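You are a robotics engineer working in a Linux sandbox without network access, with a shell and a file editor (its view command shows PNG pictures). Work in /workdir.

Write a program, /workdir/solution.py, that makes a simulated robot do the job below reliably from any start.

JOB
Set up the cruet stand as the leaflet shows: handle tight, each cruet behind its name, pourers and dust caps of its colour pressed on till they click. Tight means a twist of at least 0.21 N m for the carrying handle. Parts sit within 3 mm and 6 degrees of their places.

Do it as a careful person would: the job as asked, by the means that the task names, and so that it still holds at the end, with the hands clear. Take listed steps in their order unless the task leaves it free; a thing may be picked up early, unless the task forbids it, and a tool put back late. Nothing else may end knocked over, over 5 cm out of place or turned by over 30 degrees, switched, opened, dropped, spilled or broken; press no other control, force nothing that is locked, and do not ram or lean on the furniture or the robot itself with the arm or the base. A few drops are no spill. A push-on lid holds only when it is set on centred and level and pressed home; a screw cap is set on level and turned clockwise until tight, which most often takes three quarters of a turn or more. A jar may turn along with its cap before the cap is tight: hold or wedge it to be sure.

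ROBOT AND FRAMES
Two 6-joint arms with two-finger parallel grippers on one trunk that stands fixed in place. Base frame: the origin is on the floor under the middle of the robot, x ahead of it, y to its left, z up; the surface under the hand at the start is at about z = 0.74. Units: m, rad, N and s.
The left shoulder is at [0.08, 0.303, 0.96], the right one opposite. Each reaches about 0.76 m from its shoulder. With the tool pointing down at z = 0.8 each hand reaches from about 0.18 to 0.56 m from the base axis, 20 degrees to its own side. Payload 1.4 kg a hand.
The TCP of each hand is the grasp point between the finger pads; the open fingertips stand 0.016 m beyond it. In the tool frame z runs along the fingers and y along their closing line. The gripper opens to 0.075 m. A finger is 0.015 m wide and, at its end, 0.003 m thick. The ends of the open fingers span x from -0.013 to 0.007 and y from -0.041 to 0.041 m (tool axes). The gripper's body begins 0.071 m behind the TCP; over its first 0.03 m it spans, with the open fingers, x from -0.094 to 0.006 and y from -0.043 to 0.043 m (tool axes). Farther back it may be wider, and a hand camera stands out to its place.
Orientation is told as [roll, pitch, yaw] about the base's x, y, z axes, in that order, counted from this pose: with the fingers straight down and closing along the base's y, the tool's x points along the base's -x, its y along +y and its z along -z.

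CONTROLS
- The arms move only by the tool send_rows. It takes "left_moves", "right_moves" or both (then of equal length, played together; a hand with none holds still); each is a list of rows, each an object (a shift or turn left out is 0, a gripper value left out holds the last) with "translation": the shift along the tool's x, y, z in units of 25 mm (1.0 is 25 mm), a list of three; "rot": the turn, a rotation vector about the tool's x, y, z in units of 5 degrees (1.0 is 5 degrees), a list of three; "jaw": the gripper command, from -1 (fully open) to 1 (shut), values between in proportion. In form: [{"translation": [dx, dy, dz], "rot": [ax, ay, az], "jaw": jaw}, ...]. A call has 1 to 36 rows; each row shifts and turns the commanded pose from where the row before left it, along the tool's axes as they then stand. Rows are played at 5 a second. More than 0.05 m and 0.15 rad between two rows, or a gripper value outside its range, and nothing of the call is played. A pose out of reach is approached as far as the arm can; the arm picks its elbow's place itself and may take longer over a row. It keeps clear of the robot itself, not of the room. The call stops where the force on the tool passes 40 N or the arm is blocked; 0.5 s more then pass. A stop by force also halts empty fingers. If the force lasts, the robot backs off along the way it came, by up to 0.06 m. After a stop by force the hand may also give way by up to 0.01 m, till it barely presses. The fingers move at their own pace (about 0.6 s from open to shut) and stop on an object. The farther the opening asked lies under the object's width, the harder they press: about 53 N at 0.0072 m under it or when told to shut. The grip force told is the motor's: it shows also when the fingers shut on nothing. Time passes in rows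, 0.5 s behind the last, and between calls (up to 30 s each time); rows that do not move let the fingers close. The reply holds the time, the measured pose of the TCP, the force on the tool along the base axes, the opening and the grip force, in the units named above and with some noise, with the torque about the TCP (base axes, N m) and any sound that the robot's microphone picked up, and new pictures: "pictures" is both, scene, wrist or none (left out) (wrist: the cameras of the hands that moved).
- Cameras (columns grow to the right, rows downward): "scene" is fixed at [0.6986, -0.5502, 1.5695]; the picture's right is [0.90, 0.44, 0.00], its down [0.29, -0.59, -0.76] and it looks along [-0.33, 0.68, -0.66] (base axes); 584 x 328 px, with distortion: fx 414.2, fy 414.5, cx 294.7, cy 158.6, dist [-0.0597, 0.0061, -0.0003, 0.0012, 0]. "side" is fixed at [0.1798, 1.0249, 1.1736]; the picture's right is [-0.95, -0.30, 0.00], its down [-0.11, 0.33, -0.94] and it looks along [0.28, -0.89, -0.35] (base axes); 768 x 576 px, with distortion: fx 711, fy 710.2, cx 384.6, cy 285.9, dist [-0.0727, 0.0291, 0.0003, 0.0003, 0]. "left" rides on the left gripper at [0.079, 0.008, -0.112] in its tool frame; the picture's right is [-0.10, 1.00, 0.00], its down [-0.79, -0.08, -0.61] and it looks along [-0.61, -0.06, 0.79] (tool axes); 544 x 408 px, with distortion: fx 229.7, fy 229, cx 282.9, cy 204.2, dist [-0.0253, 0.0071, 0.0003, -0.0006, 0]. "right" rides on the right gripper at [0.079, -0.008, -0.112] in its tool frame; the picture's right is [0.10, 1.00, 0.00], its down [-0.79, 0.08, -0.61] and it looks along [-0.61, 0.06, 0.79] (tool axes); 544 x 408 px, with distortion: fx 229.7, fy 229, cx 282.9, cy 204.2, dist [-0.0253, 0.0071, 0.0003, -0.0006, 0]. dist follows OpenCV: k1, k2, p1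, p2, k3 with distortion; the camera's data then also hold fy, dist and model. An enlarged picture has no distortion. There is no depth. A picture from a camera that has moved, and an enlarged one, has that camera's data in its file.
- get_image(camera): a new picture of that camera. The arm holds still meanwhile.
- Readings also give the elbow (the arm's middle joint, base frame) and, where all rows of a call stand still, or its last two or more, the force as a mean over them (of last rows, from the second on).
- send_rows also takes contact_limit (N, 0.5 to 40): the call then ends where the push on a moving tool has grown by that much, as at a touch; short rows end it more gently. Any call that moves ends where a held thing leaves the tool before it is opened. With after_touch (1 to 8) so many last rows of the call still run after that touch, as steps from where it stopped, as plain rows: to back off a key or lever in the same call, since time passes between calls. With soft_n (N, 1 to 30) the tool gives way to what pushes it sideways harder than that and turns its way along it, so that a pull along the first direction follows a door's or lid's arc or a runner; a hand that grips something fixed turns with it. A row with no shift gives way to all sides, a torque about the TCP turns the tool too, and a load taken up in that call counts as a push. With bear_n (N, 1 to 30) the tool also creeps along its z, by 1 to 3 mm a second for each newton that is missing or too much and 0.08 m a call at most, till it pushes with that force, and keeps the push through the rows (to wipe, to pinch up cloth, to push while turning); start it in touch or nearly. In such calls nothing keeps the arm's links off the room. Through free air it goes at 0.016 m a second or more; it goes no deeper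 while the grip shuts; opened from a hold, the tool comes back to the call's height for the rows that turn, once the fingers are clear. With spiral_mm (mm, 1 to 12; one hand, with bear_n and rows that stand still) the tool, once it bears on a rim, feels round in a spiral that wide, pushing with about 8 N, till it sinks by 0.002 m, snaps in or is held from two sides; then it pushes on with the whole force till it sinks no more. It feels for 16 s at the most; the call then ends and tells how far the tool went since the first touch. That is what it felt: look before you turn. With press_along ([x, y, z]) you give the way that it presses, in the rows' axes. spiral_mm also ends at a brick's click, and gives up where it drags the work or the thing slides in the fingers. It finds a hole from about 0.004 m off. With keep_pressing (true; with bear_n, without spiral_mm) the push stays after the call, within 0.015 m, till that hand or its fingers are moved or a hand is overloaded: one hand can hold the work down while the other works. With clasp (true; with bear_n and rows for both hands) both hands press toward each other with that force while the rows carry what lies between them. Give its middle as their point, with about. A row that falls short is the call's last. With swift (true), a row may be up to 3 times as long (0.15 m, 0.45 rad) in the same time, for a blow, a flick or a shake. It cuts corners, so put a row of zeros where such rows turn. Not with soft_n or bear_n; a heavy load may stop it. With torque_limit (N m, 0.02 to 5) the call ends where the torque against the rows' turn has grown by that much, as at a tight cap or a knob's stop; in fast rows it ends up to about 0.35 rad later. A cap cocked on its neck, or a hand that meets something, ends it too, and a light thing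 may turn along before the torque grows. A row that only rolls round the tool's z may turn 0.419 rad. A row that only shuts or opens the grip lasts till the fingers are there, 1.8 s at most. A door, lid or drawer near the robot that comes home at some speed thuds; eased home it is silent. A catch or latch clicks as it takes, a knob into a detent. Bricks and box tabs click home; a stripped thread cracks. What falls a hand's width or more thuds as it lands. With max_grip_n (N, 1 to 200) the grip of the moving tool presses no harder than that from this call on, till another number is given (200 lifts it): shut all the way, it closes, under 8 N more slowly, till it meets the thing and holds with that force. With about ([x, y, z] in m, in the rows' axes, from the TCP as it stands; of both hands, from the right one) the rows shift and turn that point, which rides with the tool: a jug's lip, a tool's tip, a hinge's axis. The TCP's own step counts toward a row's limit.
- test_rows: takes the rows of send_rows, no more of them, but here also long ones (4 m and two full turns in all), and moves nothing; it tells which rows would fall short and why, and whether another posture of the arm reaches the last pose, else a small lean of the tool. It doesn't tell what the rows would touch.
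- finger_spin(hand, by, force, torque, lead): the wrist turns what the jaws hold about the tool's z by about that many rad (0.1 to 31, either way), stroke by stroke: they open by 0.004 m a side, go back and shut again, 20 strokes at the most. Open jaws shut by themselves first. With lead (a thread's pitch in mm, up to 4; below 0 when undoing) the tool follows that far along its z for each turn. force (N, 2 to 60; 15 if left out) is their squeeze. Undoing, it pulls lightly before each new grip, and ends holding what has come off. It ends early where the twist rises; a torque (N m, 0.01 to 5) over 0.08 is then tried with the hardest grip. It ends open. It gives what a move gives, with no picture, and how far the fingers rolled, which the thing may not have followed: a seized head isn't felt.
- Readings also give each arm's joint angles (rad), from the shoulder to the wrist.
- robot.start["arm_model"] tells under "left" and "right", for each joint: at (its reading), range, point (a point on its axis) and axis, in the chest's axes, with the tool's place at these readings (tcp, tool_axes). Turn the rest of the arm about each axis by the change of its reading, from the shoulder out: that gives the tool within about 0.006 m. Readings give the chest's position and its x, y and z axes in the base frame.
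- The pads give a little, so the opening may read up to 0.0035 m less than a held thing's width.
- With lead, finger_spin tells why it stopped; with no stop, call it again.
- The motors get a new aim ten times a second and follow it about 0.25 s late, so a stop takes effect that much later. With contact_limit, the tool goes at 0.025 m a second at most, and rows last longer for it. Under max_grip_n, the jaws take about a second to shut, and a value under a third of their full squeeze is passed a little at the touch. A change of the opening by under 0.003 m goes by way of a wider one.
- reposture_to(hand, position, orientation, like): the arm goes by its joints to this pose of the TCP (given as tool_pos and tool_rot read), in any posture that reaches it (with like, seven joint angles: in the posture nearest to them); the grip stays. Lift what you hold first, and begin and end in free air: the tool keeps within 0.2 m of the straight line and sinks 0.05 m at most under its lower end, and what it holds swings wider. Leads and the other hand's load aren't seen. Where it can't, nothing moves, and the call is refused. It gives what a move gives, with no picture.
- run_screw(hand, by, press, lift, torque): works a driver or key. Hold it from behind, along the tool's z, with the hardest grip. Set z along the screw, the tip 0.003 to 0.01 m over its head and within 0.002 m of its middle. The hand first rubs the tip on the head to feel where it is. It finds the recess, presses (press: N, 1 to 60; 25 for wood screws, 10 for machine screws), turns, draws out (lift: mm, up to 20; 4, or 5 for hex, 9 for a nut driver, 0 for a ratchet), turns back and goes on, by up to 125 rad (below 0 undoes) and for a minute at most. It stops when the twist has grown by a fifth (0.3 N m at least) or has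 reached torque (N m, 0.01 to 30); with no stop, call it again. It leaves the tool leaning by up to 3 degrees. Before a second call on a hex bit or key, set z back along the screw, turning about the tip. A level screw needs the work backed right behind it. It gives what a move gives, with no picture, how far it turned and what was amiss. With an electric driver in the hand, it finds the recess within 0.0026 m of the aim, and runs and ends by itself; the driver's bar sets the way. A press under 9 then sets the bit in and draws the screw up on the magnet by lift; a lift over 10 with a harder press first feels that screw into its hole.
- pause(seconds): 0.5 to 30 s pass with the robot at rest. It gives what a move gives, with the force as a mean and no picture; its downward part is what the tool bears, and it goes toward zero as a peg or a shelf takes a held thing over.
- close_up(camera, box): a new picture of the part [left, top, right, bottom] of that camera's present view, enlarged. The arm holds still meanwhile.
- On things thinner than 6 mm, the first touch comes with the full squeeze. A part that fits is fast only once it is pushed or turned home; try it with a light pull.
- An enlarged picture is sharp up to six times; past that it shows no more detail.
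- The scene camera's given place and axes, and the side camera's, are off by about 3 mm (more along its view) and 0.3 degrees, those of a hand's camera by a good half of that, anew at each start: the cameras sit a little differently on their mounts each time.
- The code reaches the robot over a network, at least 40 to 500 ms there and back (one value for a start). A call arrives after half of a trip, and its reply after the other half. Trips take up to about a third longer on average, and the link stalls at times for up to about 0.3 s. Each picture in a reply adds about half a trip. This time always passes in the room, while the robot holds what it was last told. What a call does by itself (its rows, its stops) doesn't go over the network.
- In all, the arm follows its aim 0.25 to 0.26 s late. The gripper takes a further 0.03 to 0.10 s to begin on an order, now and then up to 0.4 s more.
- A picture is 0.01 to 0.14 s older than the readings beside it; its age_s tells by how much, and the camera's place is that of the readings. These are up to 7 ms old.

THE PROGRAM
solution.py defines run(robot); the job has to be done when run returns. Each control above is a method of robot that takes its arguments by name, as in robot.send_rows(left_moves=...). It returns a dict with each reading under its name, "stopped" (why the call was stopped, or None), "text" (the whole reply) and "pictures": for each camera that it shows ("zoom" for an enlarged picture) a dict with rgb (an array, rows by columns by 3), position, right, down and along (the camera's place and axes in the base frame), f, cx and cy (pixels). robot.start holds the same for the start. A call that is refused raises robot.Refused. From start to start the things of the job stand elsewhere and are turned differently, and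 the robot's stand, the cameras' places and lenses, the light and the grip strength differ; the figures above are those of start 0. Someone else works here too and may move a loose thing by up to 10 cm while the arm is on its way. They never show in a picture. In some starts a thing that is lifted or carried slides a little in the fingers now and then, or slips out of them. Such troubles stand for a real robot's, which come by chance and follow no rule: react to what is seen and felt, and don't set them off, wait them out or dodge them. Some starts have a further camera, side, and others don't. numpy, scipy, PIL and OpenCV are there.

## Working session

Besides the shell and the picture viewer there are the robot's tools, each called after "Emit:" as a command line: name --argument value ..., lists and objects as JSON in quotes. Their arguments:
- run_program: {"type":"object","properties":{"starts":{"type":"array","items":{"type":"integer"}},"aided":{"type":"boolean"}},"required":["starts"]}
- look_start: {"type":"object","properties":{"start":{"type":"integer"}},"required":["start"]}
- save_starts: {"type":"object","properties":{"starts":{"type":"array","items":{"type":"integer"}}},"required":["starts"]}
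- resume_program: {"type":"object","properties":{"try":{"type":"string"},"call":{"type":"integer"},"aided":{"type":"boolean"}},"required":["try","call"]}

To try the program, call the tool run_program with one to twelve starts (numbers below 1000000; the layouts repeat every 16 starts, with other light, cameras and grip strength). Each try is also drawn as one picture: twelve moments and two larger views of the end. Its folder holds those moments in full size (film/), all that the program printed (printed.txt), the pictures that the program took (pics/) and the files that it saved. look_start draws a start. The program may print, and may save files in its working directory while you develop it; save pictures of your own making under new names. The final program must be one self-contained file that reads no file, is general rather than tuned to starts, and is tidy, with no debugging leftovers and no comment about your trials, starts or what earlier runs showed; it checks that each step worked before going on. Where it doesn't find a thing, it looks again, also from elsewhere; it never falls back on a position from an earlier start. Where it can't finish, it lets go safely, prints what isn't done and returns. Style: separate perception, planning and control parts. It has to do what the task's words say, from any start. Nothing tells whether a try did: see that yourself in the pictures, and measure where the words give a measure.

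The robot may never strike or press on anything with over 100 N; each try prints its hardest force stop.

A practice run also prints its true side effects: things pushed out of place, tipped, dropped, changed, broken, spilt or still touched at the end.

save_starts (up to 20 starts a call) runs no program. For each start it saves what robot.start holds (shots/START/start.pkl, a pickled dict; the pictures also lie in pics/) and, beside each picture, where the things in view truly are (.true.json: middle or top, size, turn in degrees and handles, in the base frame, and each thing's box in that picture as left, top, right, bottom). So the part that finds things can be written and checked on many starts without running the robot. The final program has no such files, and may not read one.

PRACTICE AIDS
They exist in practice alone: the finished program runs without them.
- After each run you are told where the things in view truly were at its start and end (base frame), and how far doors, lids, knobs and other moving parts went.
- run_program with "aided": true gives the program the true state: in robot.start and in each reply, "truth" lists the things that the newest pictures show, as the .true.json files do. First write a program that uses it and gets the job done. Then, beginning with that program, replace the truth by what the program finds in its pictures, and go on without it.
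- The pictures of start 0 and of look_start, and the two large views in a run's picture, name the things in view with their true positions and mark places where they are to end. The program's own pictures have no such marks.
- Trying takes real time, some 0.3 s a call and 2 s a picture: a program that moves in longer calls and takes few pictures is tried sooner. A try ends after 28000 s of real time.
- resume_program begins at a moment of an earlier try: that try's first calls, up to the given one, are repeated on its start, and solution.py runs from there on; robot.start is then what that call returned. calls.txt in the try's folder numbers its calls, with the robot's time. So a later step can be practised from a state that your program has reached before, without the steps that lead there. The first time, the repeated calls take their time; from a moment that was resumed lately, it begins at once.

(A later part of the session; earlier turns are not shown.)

```bash
cd /workdir; cat src/l_job.py
```

```text
# ======================================================================================
# The job: taking each part and seating it
# ======================================================================================

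ROUNDS, TRIES, MAX_STROKES = 3, 12, 40
FREE_TWIST, SEATED_TWIST, TIGHT_TWIST = 0.17, 0.25, 0.45
NO_PUSH = np.zeros(6)


class Job(Scout):
    def __init__(self, world):
        super().__init__(world)
        self.worker = self.last_grasp = None

    def tool_for(self, part, seat, height):
        return seat.target(part, height) @ inverse(part.local)

    def pick(self, part, hand, grasp, onward):
        """Takes a part; onward holds the tool's poses that are to follow."""
        world, kind = self.world, part.kind
        self.make_way(hand.other, [part.pose @ grasp, *onward])
        hand.grip(approach_opening(kind))
        self.travel(hand, plan_overlook(self.room(hand), backed_off(part.pose @ grasp, HOVER)))
        if self.notice_moves([hand]):
            raise Setback('something has been moved')
        self.worker, self.last_grasp = hand, (hand, part.pose @ grasp)
        self.travel(hand, backed_off(part.pose @ grasp, HOVER))
        for distance in (0.015, 0.0):
            part.loosen(spread((2, 2, 0.1), (0.1, 0.1, 1)) if lean_of(part.pose) < 0.5 else spread((2, 2, 0.5), 2))
            if not world.sees(hand, part):
                part.lost = True
                raise Setback('the %s is not where it was' % part.name)
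            hand.move(backed_off(part.pose @ grasp, distance + 0.002), 0.01)
            hand.settle(backed_off(part.pose @ grasp, distance), GRIP_POINT, 1.5 * MM, 1.5 * MM, 1.5 * DEG, tries=3)
        part.origin, seated = part.pose, world.seats[part].engages(part)
        unsquared = step_between(inverse(grasp), inverse(hand.tool.pose) @ part.pose)
        self.close_on(hand, part)
        part.attach(hand.tool, nudged(inverse(grasp), unsquared * (1, 0, 1, 0, 1, 0)), spread((1.5, 0.7, 1.5), (1, 2.5, 1)))
        hand.load = part
        if not seated:
            self.lift(hand, part)

    def lift(self, hand, part):
        """Raises the part off its rest and sees that it has come along."""
        taken = part.local
        hand.move(raised(hand.tool.pose, part.kind.lift), 0.005)
        if not hand.grips(part) or not self.world.track([hand], [part], part.skin)[part]:
            raise Slip('the %s does not show in the hand' % part.name)
        slide = part.local @ inverse(taken)
        if norm(carry(slide, GRIP_POINT) - GRIP_POINT) > part.kind.slack:
            raise Slip('the %s has slid in the fingers' % part.name)

    def close_on(self, hand, part):
        hand.grip(0)
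        if not hand.grips(part):
            raise Setback('the fingers did not close on the %s' % part.name)

    def watch(self, eyes, part, seat):
        """Measures a part against its seat."""
        world = self.world
        stand = [thing for thing in (world.base, world.parts['guard']) if thing is world.base or thing.rides_on(world.base)]
        points = np.vstack([part.skin, seat.mouth + 0.016 * np.array(list(product((-1, 1), repeat=3)))])
        seen = world.track(eyes, list(dict.fromkeys([part, seat.host, *stand])), points)
        if not seen[part] and part.parent is seat.host:
            part.lost = True
        hosts = stand if seat.host is world.base else [seat.host]
        if not seen[part] or len(eyes) > 1 and not any(seen[host] for host in hosts):
            raise Setback('the %s or its seat does not show where it should' % part.name)

    def bring_over(self, hand, part, seat):
        """Holds the part over its seat, with the other hand's camera watching from the side."""
        for _ in range(3):
            held = part.local
            sides, _, cost = best_side(hand, part, inverse(held), seat, self.world.others(part))
            if not np.isfinite(cost):
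                raise Setback('there is no room to seat the %s' % part.name)
            at_seat = seat.pose @ sides @ inverse(held)
            self.make_way(hand.other, at_seat)
            self.travel(hand, raised(at_seat[0], seat.depth + LEAD_IN))
            self.try_travel(hand.other, plan_lookout(hand.other, seat, self.world.others(), at_seat))
            self.watch([hand, hand.other], part, seat)
            if span(hand, at_seat[0], seat.pose @ sides[0] @ inverse(part.local)) < 0.015:
                return

    def enter(self, hand, part, seat, level):
        """Gets the part's lower end past a level at which the way to its seat narrows."""
        plunge = min(0.006, 0.6 * level)
        passed = lambda: seat.height(part) < level - 0.65 * plunge
        if seat.height(part) > level + 0.03:
            hand.move(self.tool_for(part, seat, level + 0.009), 0.004, pushes=NO_PUSH)
        for _ in range(4):
            hand.settle(self.tool_for(part, seat, level + 0.007), carry(part.local, seat.tip), 1.5 * MM, 2.5 * MM, tries=2)
            self.watch([hand, hand.other], part, seat)
            tip = carry(part.local, seat.tip)
            hand.settle(self.tool_for(part, seat, level + 0.003), tip, 0.7 * MM, 1.5 * MM, 1.3 * DEG)
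            hand.nudge(self.tool_for(part, seat, level - plunge), tip, wrist=False, rows=3, pushes=NO_PUSH)
            for sway in (0, 1.5, 2.5):
                if not passed():
                    hand.press(carry(hand.tool.pose, tip), 3, sway)
            if passed() and seat.engages(part):
                return
            hand.move(raised(hand.tool.pose, level + 0.007 - seat.height(part)), 0.005)
        raise Setback('the %s does not go in' % part.name)

    def confirm_entry(self, hand, part, seat):
        self.watch([hand, hand.other], part, seat)
        if not seat.engages(part):
            hand.move(raised(hand.tool.pose, max(seat.depth + 0.007 - seat.height(part), 0)), 0.005)
            raise Setback('the %s is not on its seat' % part.name)

    def bed(self, hand, part, seat):
        """Lowers the part and works it down to the bottom."""
        for force, sway in ((4, 0), (3, 0), (4, 3), (6, 3), (9, 3.5)):
            hand.move(self.tool_for(part, seat, 0), 0.004, pushes=NO_PUSH)
            if (force, sway) != (4, 0):
                hand.wiggle(part.position, force, (3 if part.kind.symmetry else 9) * DEG)
            hand.press(part.position, force, sway)
            if seat.height(part) < 0.004 or force == 9:
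                self.confirm_entry(hand, part, seat)
                if seat.height(part) < 1.2 * MM:
                    break

    def click(self, hand, part, seat):
        hand.move(self.tool_for(part, seat, 0), 0.004, pushes=NO_PUSH)
        for force, sway in ((8, 0), (13, 0), (18, 2), (24, 3)):
            if 'snap' not in hand.sounds:
                hand.press(part.position, force, sway)
        if 'snap' in hand.sounds:
            part.fast = True
        else:
            self.confirm_entry(hand, part, seat)

    def screw(self, hand, part, seat):
        """Runs the handle down its thread, stroke by stroke, and tightens it."""
        start_height = (THREAD_START - HANDLE_SEAT) * MM
        hand.move(self.tool_for(part, seat, min(start_height, seat.height(part))), 0.004, pushes=NO_PUSH)
        hand.press(part.position, 4)
        self.confirm_entry(hand, part, seat)
        grasp = inverse(part.local)
        sides, stroke, _ = best_side(hand, part, grasp, seat, self.world.others(part))
        facing, hand.load = (seat.pose @ sides[0])[:3, :3], None
        part.put(seat.host, raised(seat.pose, min(start_height, seat.height(part))), spread((0.3, 0.3, 1), 0.5))
        start = lambda: pose_of(part.position, facing) @ grasp
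        for count in range(MAX_STROKES):
            if abs(heading_of(hand, start()) - heading_of(hand, hand.tool.pose)) > 12 * DEG:
                self.swing_back(hand, part, start())
                part.loosen(spread((0, 0, 0.4), 0))
                seat.host.loosen(spread((1, 1, 0), (0, 0, 1)))
                if count % 2:
                    self.watch([hand], part, seat)
                hand.settle(start(), GRIP_POINT, 1.2 * MM, 1.5 * MM, 1.5 * DEG, tries=3)
                self.close_on(hand, part)
            if self.turn(hand, part, max(stroke, 40 * DEG), 4, torque_limit=SEATED_TWIST) and self.tighten(hand, part):
                seat.host.loosen(spread((3, 3, 0), (0, 0, 5)))
                part.loosen(spread((0, 0, 1), 0))
                part.fast = True
                return
        raise Setback('the handle does not come tight')

    def swing_back(self, hand, part, start):
        hand.relax()
        hand.grip(part.kind.width + RELEASE_PLAY)
        back = heading_of(hand, hand.tool.pose) - heading_of(hand, start)
        angles = np.linspace(back, 0, int(abs(back) / 0.11) + 2)[1:]
        hand.drive(hand.angles_for(np.array([turned_about(part.position, angle, start) for angle in angles])))

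    def turn(self, hand, part, angle, force, **limit):
        """Turns the gripped handle clockwise while pressing on it; tells whether the twist stopped that."""
        angles = np.linspace(0, -angle, int(angle / (5 * DEG)) + 2)[1:]
        path = hand.angles_for(np.array([turned_about(part.position, angle, hand.tool.pose) for angle in angles]))
        try:
            hand.drive(path, (0, 0, -force, 0, 0, 0), part.position, **limit)
        except Setback as stop:
            if 'torque' not in str(stop):
                raise
            return True
        return False

    def tighten(self, hand, part):
        """Turns on in small steps until the twist shows that the handle is tight, or that it still runs free."""
        twists = []
        for angle in (4.9, 4.9, 4.9, 5.5, 6, 7, 8):
            self.turn(hand, part, angle * DEG, 8)
            twists.append(hand.twist(part.position))
            if twists[-1] > TIGHT_TWIST or len(twists) > 2 and twists[-1] < FREE_TWIST:
                return twists[-1] > TIGHT_TWIST
        return np.median(twists[-3:]) > 0.38

    def let_go(self, hand, part, host):
        hand.relax()
        if hand.load is part:
            part.put(host, part.pose, spread(1, 1.5))
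        hand.load = self.worker = None
        hand.grip(min(part.kind.width + RELEASE_PLAY, MAX_OPENING))
        hand.move(backed_off(hand.tool.pose, HOVER), 0.008)

    def insert(self, hand, part, seat):
        hand.sounds = ''
        if not seat.engages(part):
            self.bring_over(hand, part, seat)
        for level in seat.levels:
            if seat.height(part) > level - 0.003 or not seat.engages(part):
                self.enter(hand, part, seat, level)
        (self.screw if seat.screwed else self.click if seat.clicks else self.bed)(hand, part, seat)
        self.let_go(hand, part, seat.host)
        self.watch([hand, hand.other], part, seat)

    def set_down(self, hand, part, pose):
        """Puts the held part down in a free place."""
        if norm((part.position - pose[:3, 3])[:2]) > 0.015:
            place = spare_seat(self.world.base, part, pose)
            sides, _, _ = best_side(hand, part, inverse(part.local), place, self.world.others(part))
            goal = pose @ sides[0] @ inverse(part.local)
            self.make_way(hand.other, [goal])
            self.travel(hand, raised(goal, part.kind.lift))
            self.world.track([hand], [part], part.skin)
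        pose = pose @ spin(yaw_of(inverse(pose) @ part.pose))
        goal, rise = pose @ inverse(part.local), part.position[2] - pose[2, 3]
        if rise > 0.006:
            hand.settle(raised(goal, rise), part.local[:3, 3], MM, 3 * MM, 2 * DEG, tries=4)
            hand.move(goal, 0.004, pushes=NO_PUSH)
        hand.press(hand.tool.position, 1.5)
        self.let_go(hand, part, None)
        part.lost = True

    def take(self, part, seat):
        """Picks a part up for its seat; if it lies awkwardly for that, it is first put down better."""
        world = self.world
        plan = plan_transfer(world.hands, part, seat, world.others(part))
        if plan is not None:
            return self.pick(part, *plan)
        detour = plan_detour(world.hands, part, seat, world.base, world.others(part))
        if detour is None:
            raise Setback('the %s cannot be reached' % part.name)
        self.pick(part, *detour[1])
        self.set_down(self.worker, part, detour[0])
        raise Setback('the %s has been put down anew' % part.name)

    def recover(self, part, put_back):
        """Frees the hand that was at work, unless it still holds its part and is to try again."""
        hand, seat = self.worker, self.world.seats[part]
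        if hand is not None and hand.load is not None and not hand.grips(part):
            part.attach(None, part.pose, FALLEN)
            part.lost, hand.load = True, None
        if hand is not None and hand.load is None:
            self.let_go(hand, part, None)
        elif hand is not None and seat.engages(part) and (put_back or seat.guide is not None):
            self.let_go(hand, part, seat.host)
            part.lost = True
        elif hand is not None and put_back:
            self.set_down(hand, part, part.origin)
        elif hand is not None:
            hand.relax()

    def mount(self, part):
        """Brings a part home, whatever state it is in."""
        seat, failures, put_back = self.world.seats[part], 0, False
        for tried in range(TRIES + 1):
            if self.worker is None and seat.holds(part, snugly=tried in (1, 2)):
                return
            try:
                self.recover(part, put_back or tried == TRIES)
                if failures or part.lost:
                    self.look_round()
                if tried == TRIES or part.lost or seat.host.lost:
                    return
                if not seat.holds(part, snugly=True):
                    if self.worker is None:
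                        self.take(part, seat)
                    self.insert(self.worker, part, seat)
            except Setback as setback:
                print('%s: %s' % (part.name, setback))
                failures += 1
                put_back = isinstance(setback, Slip) or failures % 3 == 0
                if self.worker is not None and not isinstance(setback, Slip):
                    part.failed_grasps.append(self.last_grasp)

    def withdraw(self, part):
        """Puts down whatever is still held and frees the hand."""
        for _ in range(3):
            try:
                self.recover(part, put_back=True)
            except Setback as setback:
                print('%s: %s' % (part.name, setback))

    def inspect(self):
        """Draws both hands back and measures the whole stand; gives the parts that are not home."""
        world = self.world
        self.go_to_stations(STATIONS[0])
        mounted = [part for part in world.others() if part.rides_on(world.base)]
        if mounted:
            points = np.vstack([part.skin for part in (world.base, *mounted)])
            for part, seen in world.track(world.eyes, [world.base, *mounted], points).items():
                part.lost = seen is False
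        return [part for part, seat in world.seats.items() if not seat.holds(part)]

    def assemble(self):
        for part in self.world.seats:
            self.mount(part)
            self.withdraw(part)
            if not self.world.seats[part].holds(part):
                return
```

```bash
cd /workdir; cat src/h_plan.py src/j_world.py
```

```text
# ======================================================================================
# Planning: free room, routes, grasps and viewpoints
# ======================================================================================

TRUNK = trunk_shape()
WALL_BEHIND_LEAFLET = Shape().solid_box(550, 50, 0, 700, y=270)
FAR = 0.03
GRIP_POINT = np.array([-1.5, 0, 10]) * MM
FINGER_ENDS = np.array([[6, 0, 16], [-8, 0, 16]]) * MM
MAX_OPENING, RELEASE_PLAY = 0.075, 0.012
HOVER, LEAD_IN = 0.045, 0.018
GRIPPER_BALLS = np.array([(-44, 0, -130), (-45, 0, -70), (-5, 0, -15), (70, 0, -120)]) * MM
BALL_RADII = np.array([42, 35, 48, 55, 55, 60, 55, 55, 55, 80, 50, 35]) * MM


def distance_to(things, points, within=FAR):
    """Distance from the points to the nearest of the things (shape, pose); exact up to 'within'."""
    flat = points.reshape(-1, 3)
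    nearest = np.full(len(flat), within)
    for shape, pose in things:
        local = carry(inverse(pose), flat)
        near = np.nonzero(np.all((local > shape.low - within) & (local < shape.high + within), axis=1))[0]
        nearest[near] = np.minimum(nearest[near], shape.distance(local[near]))
    return nearest.reshape(points.shape[:-1])


def placed(parts):
    return [(part.shape, part.pose) for part in parts]


def sight(eyes, points, parts):
    """For each eye, the share of the points that no part hides."""
    shares = np.linspace(0.02, 0.8, 28)[:, None, None, None] ** 1.5
    blocked = distance_to(placed(parts), points + shares * (eyes[:, None] - points), MM) < 0
    return 1 - blocked.any(axis=0).mean(axis=1)


def arm_balls(hand, poses):
    """Centres of the coarse balls (BALL_RADII) that fill the arm at each tool pose, from the wrist's on."""
    q = hand.posture(poses)
    level = np.c_[np.cos(q[:, 0]), np.sin(q[:, 0]), np.zeros(len(q))]
    shoulder, pitch = q[:, 1:2], q[:, 1:4].sum(axis=1, keepdims=True) - np.pi
    ahead, above = level * np.cos(pitch) - UP * np.sin(pitch), level * np.sin(pitch) + UP * np.cos(pitch)
    wrist = poses[:, :3, 3] - poses[:, :3, :3] @ WRIST_TO_TCP
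    bend = wrist + WRIST_DROP * above
    root = hand.root_as_read[:3, 3]
    elbow = root + level * (SHOULDER_OUT + UPPER_ARM * np.sin(shoulder)) + UP * UPPER_ARM * np.cos(shoulder)
    links = [wrist + 0.065 * ahead, wrist - 0.03 * ahead] + [bend + share * (elbow - bend) for share in (0, 0.33, 0.66, 1)]
    links += [elbow + share * (root - elbow) for share in (0.33, 0.66)]
    return np.stack(links + [poses[:, :3, 3] + poses[:, :3, :3] @ ball for ball in GRIPPER_BALLS], axis=1)


class Room:
    """The room that a hand has among the obstacles, with a given opening and with what it carries.
    The other arm counts at the tool poses given for it."""

    def __init__(self, hand, obstacles, opening, load=None, other_at=None):
        self.hand, self.things = hand, placed(obstacles) + [(TRUNK, np.eye(4))]
        self.things += [(WALL_BEHIND_LEAFLET, thing.pose) for thing in obstacles if thing.kind is KINDS['leaflet']]
        self.spheres = gripper_spheres(round(opening / MM))
        if load is not None:
            skin = carry(load.local, load.shape.skin)
            self.spheres = np.vstack([self.spheres, np.c_[skin, np.zeros(len(skin))]])
        self.tips = np.nonzero(self.spheres[:, 2] > -0.005)[0]
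        self.least_margin = np.clip(hand.margin(hand.tool.pose) - 0.02, -0.05, 0.03)
        self.other_arm = None if other_at is None else arm_balls(hand.other, np.array(other_at))

    def arm_gap(self, balls):
        gaps = norm(balls[:, :, None, None] - self.other_arm) - BALL_RADII[:, None, None] - BALL_RADII
        return gaps.min(axis=(1, 2, 3), initial=1.0)

    def clearance(self, poses, support=None):
        """Least distance to anything at each tool pose, up to FAR; -1 out of reach.
        Given a support's height, the fingertips may come close to that level."""
        result = np.full(len(poses), -1.0)
        reached = self.hand.margin(poses) > self.least_margin
        poses = poses[reached]
        balls = arm_balls(self.hand, poses)
        points = self.spheres[:, :3] @ poses[:, :3, :3].transpose(0, 2, 1) + poses[:, None, :3, 3]
        if support is not None:
            heights = points[:, self.tips, 2] - support
            points[:, self.tips, 2] += np.where((heights > 0.002) & (heights < 0.012), 0.012 - heights, 0)
        points, radii = np.concatenate([points, balls[:, :3]], axis=1), np.r_[self.spheres[:, 3], BALL_RADII[:3]]
        gaps = np.minimum(distance_to(self.things, points, FAR + 0.02), points[..., 2] - TABLE_Z) - radii
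        result[reached] = np.minimum(np.where(gaps + radii >= FAR + 0.02, FAR, gaps).min(axis=1), FAR)
        if self.other_arm is not None:
            result[reached] = np.minimum(result[reached], self.arm_gap(balls))
        return result


def heading_of(hand, pose):
    """The azimuth of the tool, counted the way the wrist can turn."""
    reach = pose[:3, 3] - hand.root.position
    azimuth = np.arctan2(reach[1], reach[0])
    return azimuth + wrap(np.arctan2(-pose[0, 1], pose[1, 1]) - azimuth)


def blend(hand, start, end, shares):
    """Poses between two; a held thing that is upright at both stays upright."""
    headings = [heading_of(hand, pose) for pose in (start, end)]
    first, last = (rot_z(-heading) @ pose[:3, :3] for heading, pose in zip(headings, (start, end)))
    tip = vector_of(last @ first.T)
    return np.array([pose_of(start[:3, 3] + share * (end[:3, 3] - start[:3, 3]),
                             rot_z(np.interp(share, (0, 1), headings)) @ rot_of(share * tip) @ first) for share in shares])


def span(hand, start, end):
    """About how far the farthest part of the hand travels between two poses."""
    turn = abs(heading_of(hand, end) - heading_of(hand, start)) + abs(lean_of(end) - lean_of(start))
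    return norm(end[:3, 3] - start[:3, 3]) + 0.12 * turn


def straight(hand, start, end, step):
    count = int(np.ceil(span(hand, start, end) / step + 1e-6))
    return blend(hand, start, end, np.arange(1, count + 1) / count)


def plan_route(room, start, goal, rng):
    """Corner poses of a free way to the goal, or None. Near its ends it may be as tight as they are."""
    hand = room.hand
    ends = np.array([start, goal])
    tight = room.clearance(ends)
    if tight[1] == -1:
        return None

    def free(poses, margin):
        from_ends = norm(poses[:, None, :3, 3] - ends[:, :3, 3])
        needed = np.minimum(margin, (np.maximum(tight, -0.01) - 0.002 + 0.25 * from_ends).min(axis=1))
        clearance = room.clearance(poses)
        pulling_out = (tight[0] < 0) & (margin < 0.01) & (clearance > -1) & (norm(poses[:, :2, 3] - start[:2, 3]) < MM)
        return (clearance >= needed) | pulling_out | (tight[0] == -1) & (from_ends[:, 0] < 0.03)

    for margin, samples in ((0.022, 0), (0.022, 120), (0.014, 200), (0.008, 250)):
        nodes = [raised(pose, height) for pose in ends for height in (0.03, 0.06, 0.11)]
        for pose in blend(hand, start, goal, rng.choice([0, 0.3, 0.5, 0.7, 1], samples)):
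            position = rng.uniform(ends[:, :3, 3].min(axis=0) - 0.13, ends[:, :3, 3].max(axis=0) + 0.13)
            position[2] = TABLE_Z + rng.uniform(0.08, 0.30)
            nodes.append(pose_of(position, rot_z(rng.normal(0, 0.3)) @ pose[:3, :3] @ rot_y(rng.normal(0, 0.12))))
        nodes = np.array(nodes)
        nodes = np.concatenate([ends, nodes[free(nodes, margin + 0.004)][:70]])
        headings = np.array([heading_of(hand, node) for node in nodes])
        costs = norm(nodes[:, None, :3, 3] - nodes[:, :3, 3]) + 0.05 * np.abs(headings[:, None] - headings) + 0.03
        checked = set()
        for _ in range(250):
            before = dijkstra(costs, directed=False, indices=1, return_predecessors=True)[1]
            way = [0]
            while before[way[-1]] >= 0:
                way.append(before[way[-1]])
            if len(way) == 1:
                break
            for a, b in set(zip(way, way[1:])) - checked:
                if not free(straight(hand, nodes[a], nodes[b], 0.012), margin).all():
                    costs[a, b] = costs[b, a] = 0
                    break
                checked.add((a, b))
            else:
                return nodes[way[1:]]
    return None


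def grasp_on(kind, tilt, offset=0.0):
    """The tool's pose in a part's frame: closing across it, with the fingertips down to its floor."""
    rotation = tool_rotation(0, tilt)
    drop = -((FINGER_ENDS - GRIP_POINT) @ rotation[2]).min()
    return pose_of((offset, 0, kind.floor + drop) - rotation @ GRIP_POINT, rotation)


def spins_of(kind):
    return np.array([spin(angle) for angle in np.arange(0, 2 * np.pi - 1e-6, kind.symmetry or 10 * DEG)])


def backed_off(pose, distance):
    """The pose drawn away from what lies between the fingers: upward and back along them."""
    return shifted(pose, unit(UP - pose[:3, 2]) * distance)


def comfort(hand, poses, clearance, wanted=0.012):
    """A cost, 0 at best, for poses that are tight or near the joints' limits; inf where they won't do."""
    cost = 3 * np.maximum(1 - clearance / wanted, 0) ** 2 + 2 * np.maximum(1 - hand.margin(poses) / 0.3, 0) ** 2
    return np.where(clearance > 0.002, cost, np.inf)


def sweep_costs(room, poses, moves, support=None):
    """The worst comfort of each pose over some moves from it."""
    costs = np.zeros(len(poses))
    for move in moves:
        open_ = np.nonzero(np.isfinite(costs))[0]
        if len(open_):
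            moved = np.array([move(pose) for pose in poses[open_]])
            costs[open_] = np.maximum(costs[open_], comfort(room.hand, moved, room.clearance(moved, support)))
    return costs


def approach_opening(kind):
    return min(kind.width + 0.018, MAX_OPENING)


def pick_costs(hand, part, grasp, others):
    """Tool poses from all sides for one grasp of a loose part, and their costs."""
    poses = part.pose @ spins_of(part.kind) @ grasp
    room = Room(hand, others, approach_opening(part.kind))
    moves = [lambda pose, d=d: backed_off(pose, d) for d in (0, 0.02, HOVER)]
    moves += [lambda pose: raised(pose, part.kind.lift)]
    costs = sweep_costs(room, poses, moves, max(part.position[2], TABLE_Z) if lean_of(part.pose) < 0.5 else TABLE_Z)
    eyes = np.array([backed_off(pose, HOVER) for pose in poses]) @ hand.camera.local[:, 3]
    marks = carry(part.pose @ grasp, np.array([[x, y, 0.006] for x in (-0.006, 0.006) for y in (-0.006, 0.006)]))
    for failed in (pose for user, pose in part.failed_grasps if user is hand):
        costs += 0.8 * np.exp(-(norm((poses - failed)[:, :3, :3].reshape(-1, 9)) / 0.8) ** 2)
    return poses, costs + 0.7 * (1 - sight(eyes[:, :3], marks, others))


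def place_costs(hand, part, grasp, seat, others):
    """The costs of putting the part on its seat from each side."""
    poses = seat.pose @ spins_of(part.kind) @ grasp
    room = Room(hand, others, part.kind.width + RELEASE_PLAY)
    moves = [lambda pose, d=d: raised(pose, d) for d in (0, seat.depth / 2, seat.depth + LEAD_IN)]
    moves += [lambda pose, d=d: backed_off(pose, d) for d in (0.02, HOVER)]
    costs = sweep_costs(room, poses, moves)
    eyes = poses @ hand.camera.local[:, 3] + np.r_[UP * seat.depth, 0]
    marks = seat.mouth + np.array([[x, y, 0] for x in (-0.01, 0.01) for y in (-0.01, 0.01)])
    return costs + 0.7 * (1 - sight(eyes[:, :3], marks, [other for other in others if other is not seat.host]))


def best_side(hand, part, grasp, seat, others):
    """The part's turns on its seat that the hand goes through, the angle of that clockwise stroke, and its cost."""
    spins, costs = spins_of(part.kind), place_costs(hand, part, grasp, seat, others)
    best = (spins[:1], 0.0, np.inf)
    for first in np.nonzero(np.isfinite(costs))[0]:
        for steps in range(4, 19) if seat.screwed else [0]:
            stroke = (first - np.arange(steps + 1)) % len(costs)
            cost = costs[stroke].max() / 2 + costs[stroke].mean() / 2 + (8 / steps if steps else 0)
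            if cost < best[2]:
                best = (spins[stroke[::4]], steps * 2 * np.pi / len(costs), cost)
    return best


def plan_transfer(hands, part, seat, others):
    """The hand and the grasp that suit both taking and seating the part, with the tool's poses at the seat; or None."""
    best, least = None, np.inf
    choices = sorted((1.5 * (tilt - seat.best_tilt) ** 2 + 20 * abs(offset), tilt, offset)
                     for tilt in np.arange(-1.05, 1.6, 0.15) for offset in part.kind.offsets)
    for (cost, tilt, offset), hand in product(choices, hands):
        if cost < least:
            grasp = grasp_on(part.kind, tilt, offset)
            poses, costs = pick_costs(hand, part, grasp, others)
            cost += costs.min()
        if cost < least:
            sides, _, placing = best_side(hand, part, grasp, seat, others)
            cost += placing
        if cost < least:
            best, least = (hand, inverse(part.pose) @ poses[costs.argmin()], seat.pose @ sides @ grasp), cost
    return best


def plan_overlook(room, pose):
    """The pose raised toward the height at which the hand clears any loose thing, as far as there is room."""
    lowest = (carry(pose, room.spheres[:, :3])[:, 2] - room.spheres[:, 3]).min()
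    poses = np.array([raised(pose, rise) for rise in np.linspace(max(TABLE_Z + 0.15 - lowest, 0), 0, 6)])
    return poses[np.argmax(np.r_[room.clearance(poses[:-1]) > 0.012, True])]


def view_poses(hand, target, distances):
    """Tool poses that show the target clear of the fingers, with their lines of sight and distances."""
    mount = hand.camera.local
    rotations = np.array([tool_rotation(azimuth, tilt) for azimuth in np.arange(24) * np.pi / 12 for tilt in np.arange(6) * 0.2])
    rotations, distances = np.repeat(rotations, len(distances), axis=0), np.tile(distances, len(rotations))
    lines = rotations @ mount[:3, :3] @ unit(np.array([0, -0.38, 1]))
    poses = np.tile(np.eye(4), (len(lines), 1, 1))
    poses[:, :3, :3], poses[:, :3, 3] = rotations, target - lines * distances[:, None] - rotations @ mount[:3, 3]
    reached = hand.margin(poses) > 0.05
    return poses[reached], lines[reached], distances[reached]


def sameness(lines, target, eyes):
    """How nearly each line of sight repeats those from the eyes."""
    return sum(np.exp(-(norm(lines - unit(target - eye)) / 0.45) ** 2) for eye in eyes)


def best_view(room, poses, costs, marks, things):
    hand = room.hand
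    costs = costs + [span(hand, hand.tool.pose, pose) for pose in poses]
    costs += comfort(hand, poses, room.clearance(poses) - 0.012, 0.018)
    usable = np.nonzero(np.isfinite(costs))[0]
    hidden = 1 - sight((poses[usable] @ hand.camera.local[:, 3])[:, :3], marks, things)
    return poses[usable[np.argmin(costs[usable] + 3 * hidden)]] if len(usable) else None


def plan_view(hand, part, things, seen_from=(), lowest=TABLE_Z):
    """A tool pose near the present one that shows the part well, from a side not used yet; or None."""
    target = carry(part.pose, part.shape.middle)
< truncated lines 293-311 >
..._poses):
    """Where the hand is to wait while the other goes through these poses: where it is, if that leaves room."""
    other, side = hand.other, np.sign(hand.root.position[1])
    corners = [other.tool.pose, *working_poses]
    way = np.concatenate([straight(other, start, end, 0.05) for start, end in zip(corners, corners[1:])])
    places = [hand.tool.pose]
    for azimuth in side * np.array([0, 0.45, 0.9]):
        places.append(pose_of(hand.root.position + rot_z(azimuth) @ (0.21, 0, 0.04), tool_rotation(azimuth, 0.1)))
    gaps = Room(hand, [], hand.opening, other_at=[*way, *(raised(pose, 0.08) for pose in way)]).arm_gap(arm_balls(hand, np.array(places)))
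    return places[np.argmax(np.minimum(gaps, 0.05))]


# ======================================================================================
# Perception: what is known of the table
# ======================================================================================

ORDER = ['guard', 'handle', 'green cruet', 'red cruet', 'green pourer', 'red pourer', 'green cap', 'red cap']
HANDLE_SEAT, THREAD_START, CRUET_SEAT, CAP_SEAT = 82, 87, 17.2, 32
GOOD_FIT, GOOD_SCORE = 0.4, 0.25
ON_TABLE, FALLEN = spread((4, 4, 0.1), (0.1, 0.1, 3)), spread((4, 4, 1.5), 5)


class Part(Frame):
    """A thing on the table. It is lost until a picture has shown it; fast: clicked on or screwed tight."""

    def __init__(self, belief, name):
        self.name, self.kind, self.lost, self.fast = name, KINDS[name], True, False
        self.origin, self.failed_grasps = None, []
        super().__init__(belief, None, np.eye(4), ON_TABLE, self.kind.shape)

    @property
    def skin(self):
        return carry(self.pose, self.shape.skin)

    def put(self, parent, pose, covariance):
        self.attach(parent, pose if parent is None else inverse(parent.pose) @ pose, covariance)
        self.lost = False

    def rides_on(self, frame):
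        return self.parent is frame or isinstance(self.parent, Part) and self.parent.rides_on(frame)


class Seat:
    """A part's place on its host. levels: the heights (mm) at which the way down narrows, from the first on;
    tip: how far the part reaches below its origin; guide: what it passes through first."""

    def __init__(self, host, local, levels, best_tilt=0.3, tip=0, guide=None, screwed=False, clicks=False):
        self.host, self.local, self.tip = host, local, -UP * tip * MM
        self.levels, self.depth = np.array(levels) * MM, levels[0] * MM
        self.best_tilt, self.guide, self.screwed, self.clicks = best_tilt, guide, screwed, clicks

    @property
    def pose(self):
        return self.host.pose @ self.local

    @property
    def mouth(self):
        mouth = carry(self.pose, self.tip + UP * self.depth)
        if self.guide is not None:
            holes = carry(self.guide.pose, np.array([[x, 0, GUARD_HEIGHT] for x in (-WELL_X, WELL_X)]) * MM)
            mouth[:2] = holes[norm(holes - mouth).argmin(), :2]
        return mouth

    def offset(self, part):
        return carry(inverse(self.pose), carry(part.pose, self.tip)) - self.tip

    def height(self, part):
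        return self.offset(part)[2]

    def target(self, part, height):
        """The part's pose at this height over the seat, turned as nearly as may be like it is now."""
        yaw = yaw_of(inverse(self.pose) @ part.pose)
        yaw -= wrap(yaw, part.kind.symmetry) if part.kind.symmetry else 0
        way = self.mouth - carry(self.pose, self.tip)
        return shifted(self.pose @ spin(yaw), np.r_[way[:2] * np.clip(height / max(self.depth, MM), 0, 1), height])

    def engages(self, part):
        sunk = self.depth - self.height(part)
        return 0.004 < sunk < self.depth + 0.008 and norm(self.offset(part)[:2]) < max(0.006, 0.25 * sunk)

    def holds(self, part, snugly=False):
        """Whether the part is home: within the job's bounds or, snugly, well within them."""
        if part.lost or part.parent is not self.host or (self.screwed or self.clicks) and not part.fast:
            return False
        turn = norm(step_between(part.pose, self.target(part, 0))[3:])
        if snugly and not part.fast and (self.height(part) > 1.4 * MM or turn > 2.5 * DEG):
            return False
        return norm(self.offset(part)) < 2.8 * MM and turn < 5.5 * DEG


def spare_seat(base, part, pose):
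    """A place on the table or in the rack at which to put a part down."""
    return Seat(base, inverse(base.pose) @ pose, [0])


def plan_detour(hands, part, seat, base, others):
    """A pose on the table from which the part can go to its seat, and the transfer that takes it there; or None."""
    parent, local, now = part.parent, part.local, part.pose
    middle = carry(now, part.shape.middle)
    inward = unit((np.array([0.36, 0, 0]) - middle) * (1, 1, 0))
    for shift, angle in product((0, 0.06, 0.12, 0.2, 0.3), np.array([0, 60, -60, 120, -120]) * DEG):
        spot = shifted(pose_of(middle) @ spin(angle) @ pose_of(-middle) @ now, shift * inward)
        spot[2, 3] += TABLE_Z - carry(spot, part.shape.skin)[:, 2].min()
        steady = lean_of(spot) > 0.5 or 'standing' in part.kind.rests
        if steady and distance_to(placed(others), carry(spot, part.shape.skin)).min() > 0.02:
            part.parent, part.local = None, spot
            onward = plan_transfer(hands, part, seat, others)
            part.parent, part.local = parent, local
            transfer = onward and plan_transfer(hands, part, spare_seat(base, part, spot), others)
            if transfer:
                return spot, transfer
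    return None


def plan_seats(parts):
    """Where each part belongs, as the leaflet shows it."""
    base, at = parts['base'], lambda x, z: pose_of(np.array([x, 0, z]) * MM)
    seats = {'guard': Seat(base, at(0, POST_SHOULDER), [STUD_TOP - POST_SHOULDER], 0.2),
             'handle': Seat(base, at(0, HANDLE_SEAT), [STUD_TOP - HANDLE_SEAT], 0.1, screwed=True)}
    for colour, x in (('green', -WELL_X), ('red', WELL_X)):
        cruet, pourer = parts[colour + ' cruet'], parts[colour + ' pourer']
        seats[cruet.name] = Seat(base, at(x, CRUET_SEAT), [HANDLE_SEAT - CRUET_SEAT, BASE_HEIGHT - CRUET_SEAT], 0.4, guide=parts['guard'])
        seats[pourer.name] = Seat(cruet, at(0, CRUET_HEIGHT), [PLUG_LENGTH], tip=PLUG_LENGTH, clicks=True)
        seats[colour + ' cap'] = Seat(pourer, at(0, CAP_SEAT), [SPOUT_TOP - CAP_SEAT], clicks=True)
    return {parts[name]: seats[name] for name in ORDER}


class World:
    def __init__(self, robot):
        self.belief = Belief()
        self.parts = {name: Part(self.belief, name) for name in KINDS}
        self.base, self.seats = self.parts['base'], plan_seats(self.parts)
        self.trunk = Frame(self.belief, None, np.eye(4), spread(0, 0), TRUNK)
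        self.hands = [Hand(robot, self.belief, name) for name in ('left', 'right')]
        self.hands[0].other, self.hands[1].other = self.hands[::-1]
        self.eyes = [Eye(robot, self.belief, name) for name in ('scene', 'side') if name in robot.start['pictures']] + self.hands

    @property
    def robot_parts(self):
        return [self.trunk, *(hand.tool for hand in self.hands)]

    def others(self, *parts):
        return [other for other in self.parts.values() if other not in parts and not other.lost]

    def fit(self, view, camera, bodies):
        """Fits the bodies in a view, leaving out those that don't fit; gives the quality of each that shows."""
        scenery, qualities = [*self.others(), *self.robot_parts], {}
        while bodies:
            saved = self.belief.save()
            found = fit_view(self.belief, view, camera, bodies, scenery)
            qualities.update(found)
            if min(found.values(), default=1) >= GOOD_FIT:
                break
            self.belief.restore(saved)
            bodies = [body for body in found if found[body] > min(found.values())]
        view.pose = camera.pose
        return qualities

    def enlarged_view(self, eye, body, points):
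        middle = points.mean(axis=0)
        doubt = np.sqrt(np.trace(self.belief.doubt(body, eye.camera, middle)))
        return eye.picture(points, 6 + 1.5 * doubt * eye.lens.f / norm(middle - eye.camera.position))

    def sees(self, eye, part):
        """Measures a part in an enlarged picture; tells whether it is there."""
        return self.fit(self.enlarged_view(eye, part, part.skin), eye.camera, [part]).get(part, 0) >= GOOD_FIT

    def track(self, eyes, bodies, points):
        """Measures bodies that may have shifted, in each eye's enlarged picture of the points.

        Tells for each whether it fits in any picture; None if it shows in none."""
        seen = dict.fromkeys(bodies)
        for body in bodies:
            body.loosen(spread(0.5, 0.6) if body.parent in [hand.tool for hand in self.hands] else spread(*body.kind.play))
        for eye in eyes:
            view, before = self.enlarged_view(eye, bodies[0], points), self.belief.save()
            found = self.fit(view, eye.camera, bodies)
            strays = [body for body in found if found[body] < GOOD_FIT and not seen[body]]
            if strays:
                after = self.belief.save()
                self.belief.restore(before)
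                for body in strays:
                    body.loosen(spread((5, 5, 0), (0, 0, 4)) if body.parent is None else spread(4, 6))
                again = self.fit(view, eye.camera, bodies)
                if sum(again.values()) > sum(found.values()) + 0.15 and any(again.get(body, 0) >= GOOD_FIT for body in strays):
                    found = again
                else:
                    self.belief.restore(after)
            seen.update({body: bool(seen[body]) or quality >= GOOD_FIT for body, quality in found.items()})
        return seen

    def wide_view(self, eye):
        """A whole picture, with the depth at which the arms block it."""
        view = eye.picture()
        pixels = view.coarse_pixels(4)
        blind = np.minimum(cast_rays(view, pixels, placed(self.robot_parts))[0], 9)
        for hand in self.hands:
            balls = arm_balls(hand, hand.tool.pose[None])[0]
            for ball, radius, depth in zip(balls, BALL_RADII, carry(inverse(view.pose), balls)[:, 2]):
                if hand is not eye and depth > radius:
                    covered = norm(pixels - view.project(ball)) < view.f * radius / depth
                    blind[covered] = np.minimum(blind[covered], depth)
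        view.eye, view.blind = eye, view.enlarged(cv2.erode(blind, np.ones((3, 3))))
        return view

    def evidence_on(self, part, views):
        """The views' evidence for a part among all else that is known, and what rides on the part."""
        riders = [other for other in self.others() if other.rides_on(part)]
        known = placed(self.others(part, *riders))
        return [Evidence(view, known) for view in views], [(rider.shape, inverse(part.pose) @ rider.pose) for rider in riders]

    def has_moved(self, part, views):
        """Whether the views show bare table in the part's place, or show the part beside it."""
        evidences, _ = self.evidence_on(part, views)
        shifts = square_grid((-20, -20), (20, 20), 1) * 0.006
        scores = sum(evidence.scores([(part.shape, part.pose)], shifts) for evidence in evidences)
        here = scores[norm(shifts) < 0.009].max()
        return here < -0.2 or scores.max() > max(here, 0) + GOOD_SCORE

    def sightings(self, part, evidences, riders, way):
        """Scores and poses that the evidence offers for a part that rests in a given way."""
        rack, area = self.parts['rack'], SEARCH_AREA
        if way == 'in the rack':
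            if rack.lost:
                return []
            area = rack.position[:2] + [[-0.08], [0.08]]
        found = search(evidences, part.kind, part.kind.rests[way], area, riders)
        return [(score, pose) for score, pose in found if score > GOOD_SCORE]

    def find(self, part, views):
        """Searches the views for a thing as it stands at the outset."""
        evidences, riders = self.evidence_on(part, views)
        for way in part.kind.rests:
            for _, pose in self.sightings(part, evidences, riders, way) if way != 'lying' else ():
                return part.put(None, pose, ON_TABLE)

    def find_again(self, part, views):
        """Searches fresh views for a thing that may have been moved or dropped, and measures it from close."""
        evidences, riders = self.evidence_on(part, views)
        scores = lambda pose: [evidence.scores([(part.shape, pose)], np.zeros((1, 3)))[0] for evidence in evidences]
        guesses = [(score, pose, None) for way in part.kind.rests for score, pose in self.sightings(part, evidences, riders, way)]
        seat = self.seats.get(part)
        if seat is not None and not seat.host.lost:
            poses = [raised(seat.pose, height) for height in np.arange(0, seat.depth + 0.003, 0.003)]
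            guesses.append(max(((sum(scores(pose)), pose, seat.host) for pose in poses), key=lambda guess: guess[0]))
        guesses = sorted((guess for guess in guesses if guess[0] > GOOD_SCORE), key=lambda guess: -guess[0])
        part.lost = True
        for _ in range(3):
            if not guesses:
                break
            middle = carry(guesses[0][1], part.shape.middle)
            near = lambda guess: norm(carry(guess[1], part.shape.middle) - middle) < part.shape.radius
            rivals, guesses = [guess[1:] for guess in guesses if near(guess)], [guess for guess in guesses if not near(guess)]
            flip = pose_of(middle) @ spin(np.pi) @ pose_of(-middle)
            rivals += [(flip @ pose, host) for pose, host in rivals if lean_of(pose) > 0.5]
            plainness = np.max([scores(pose) for pose, _ in rivals], axis=0)
            sharpness = [(score - 0.08) / view.pixel_size(middle) for score, view in zip(plainness, views)]
            best = np.argsort(sharpness)[::-1]
            if self.choose(part, rivals, [views[index].eye for index in best[:2] if sharpness[index] > 0 or index == best[0]]):
                return

    def choose(self, part, rivals, eyes):
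        """Keeps that of the rival poses, each with its host, which the eyes' enlarged pictures bear out best."""
        points = np.vstack([carry(pose, part.shape.skin) for pose, _ in rivals])
        views = {eye: eye.picture(points, 12) for eye in eyes}
        outcomes, before = [], self.belief.save()
        for pose, host in rivals:
            self.belief.restore(before)
            part.put(host, pose, ON_TABLE if host is None and lean_of(pose) < 0.5 else FALLEN)
            qualities = [self.fit(view, eye.camera, [part]).get(part, 0) for eye, view in views.items()]
            outcomes.append((sum(qualities), qualities[0], host, self.belief.save()))
        _, quality, part.parent, after = max(outcomes, key=lambda outcome: outcome[0])
        self.belief.restore(after)
        part.lost = quality < GOOD_FIT
        return not part.lost
```

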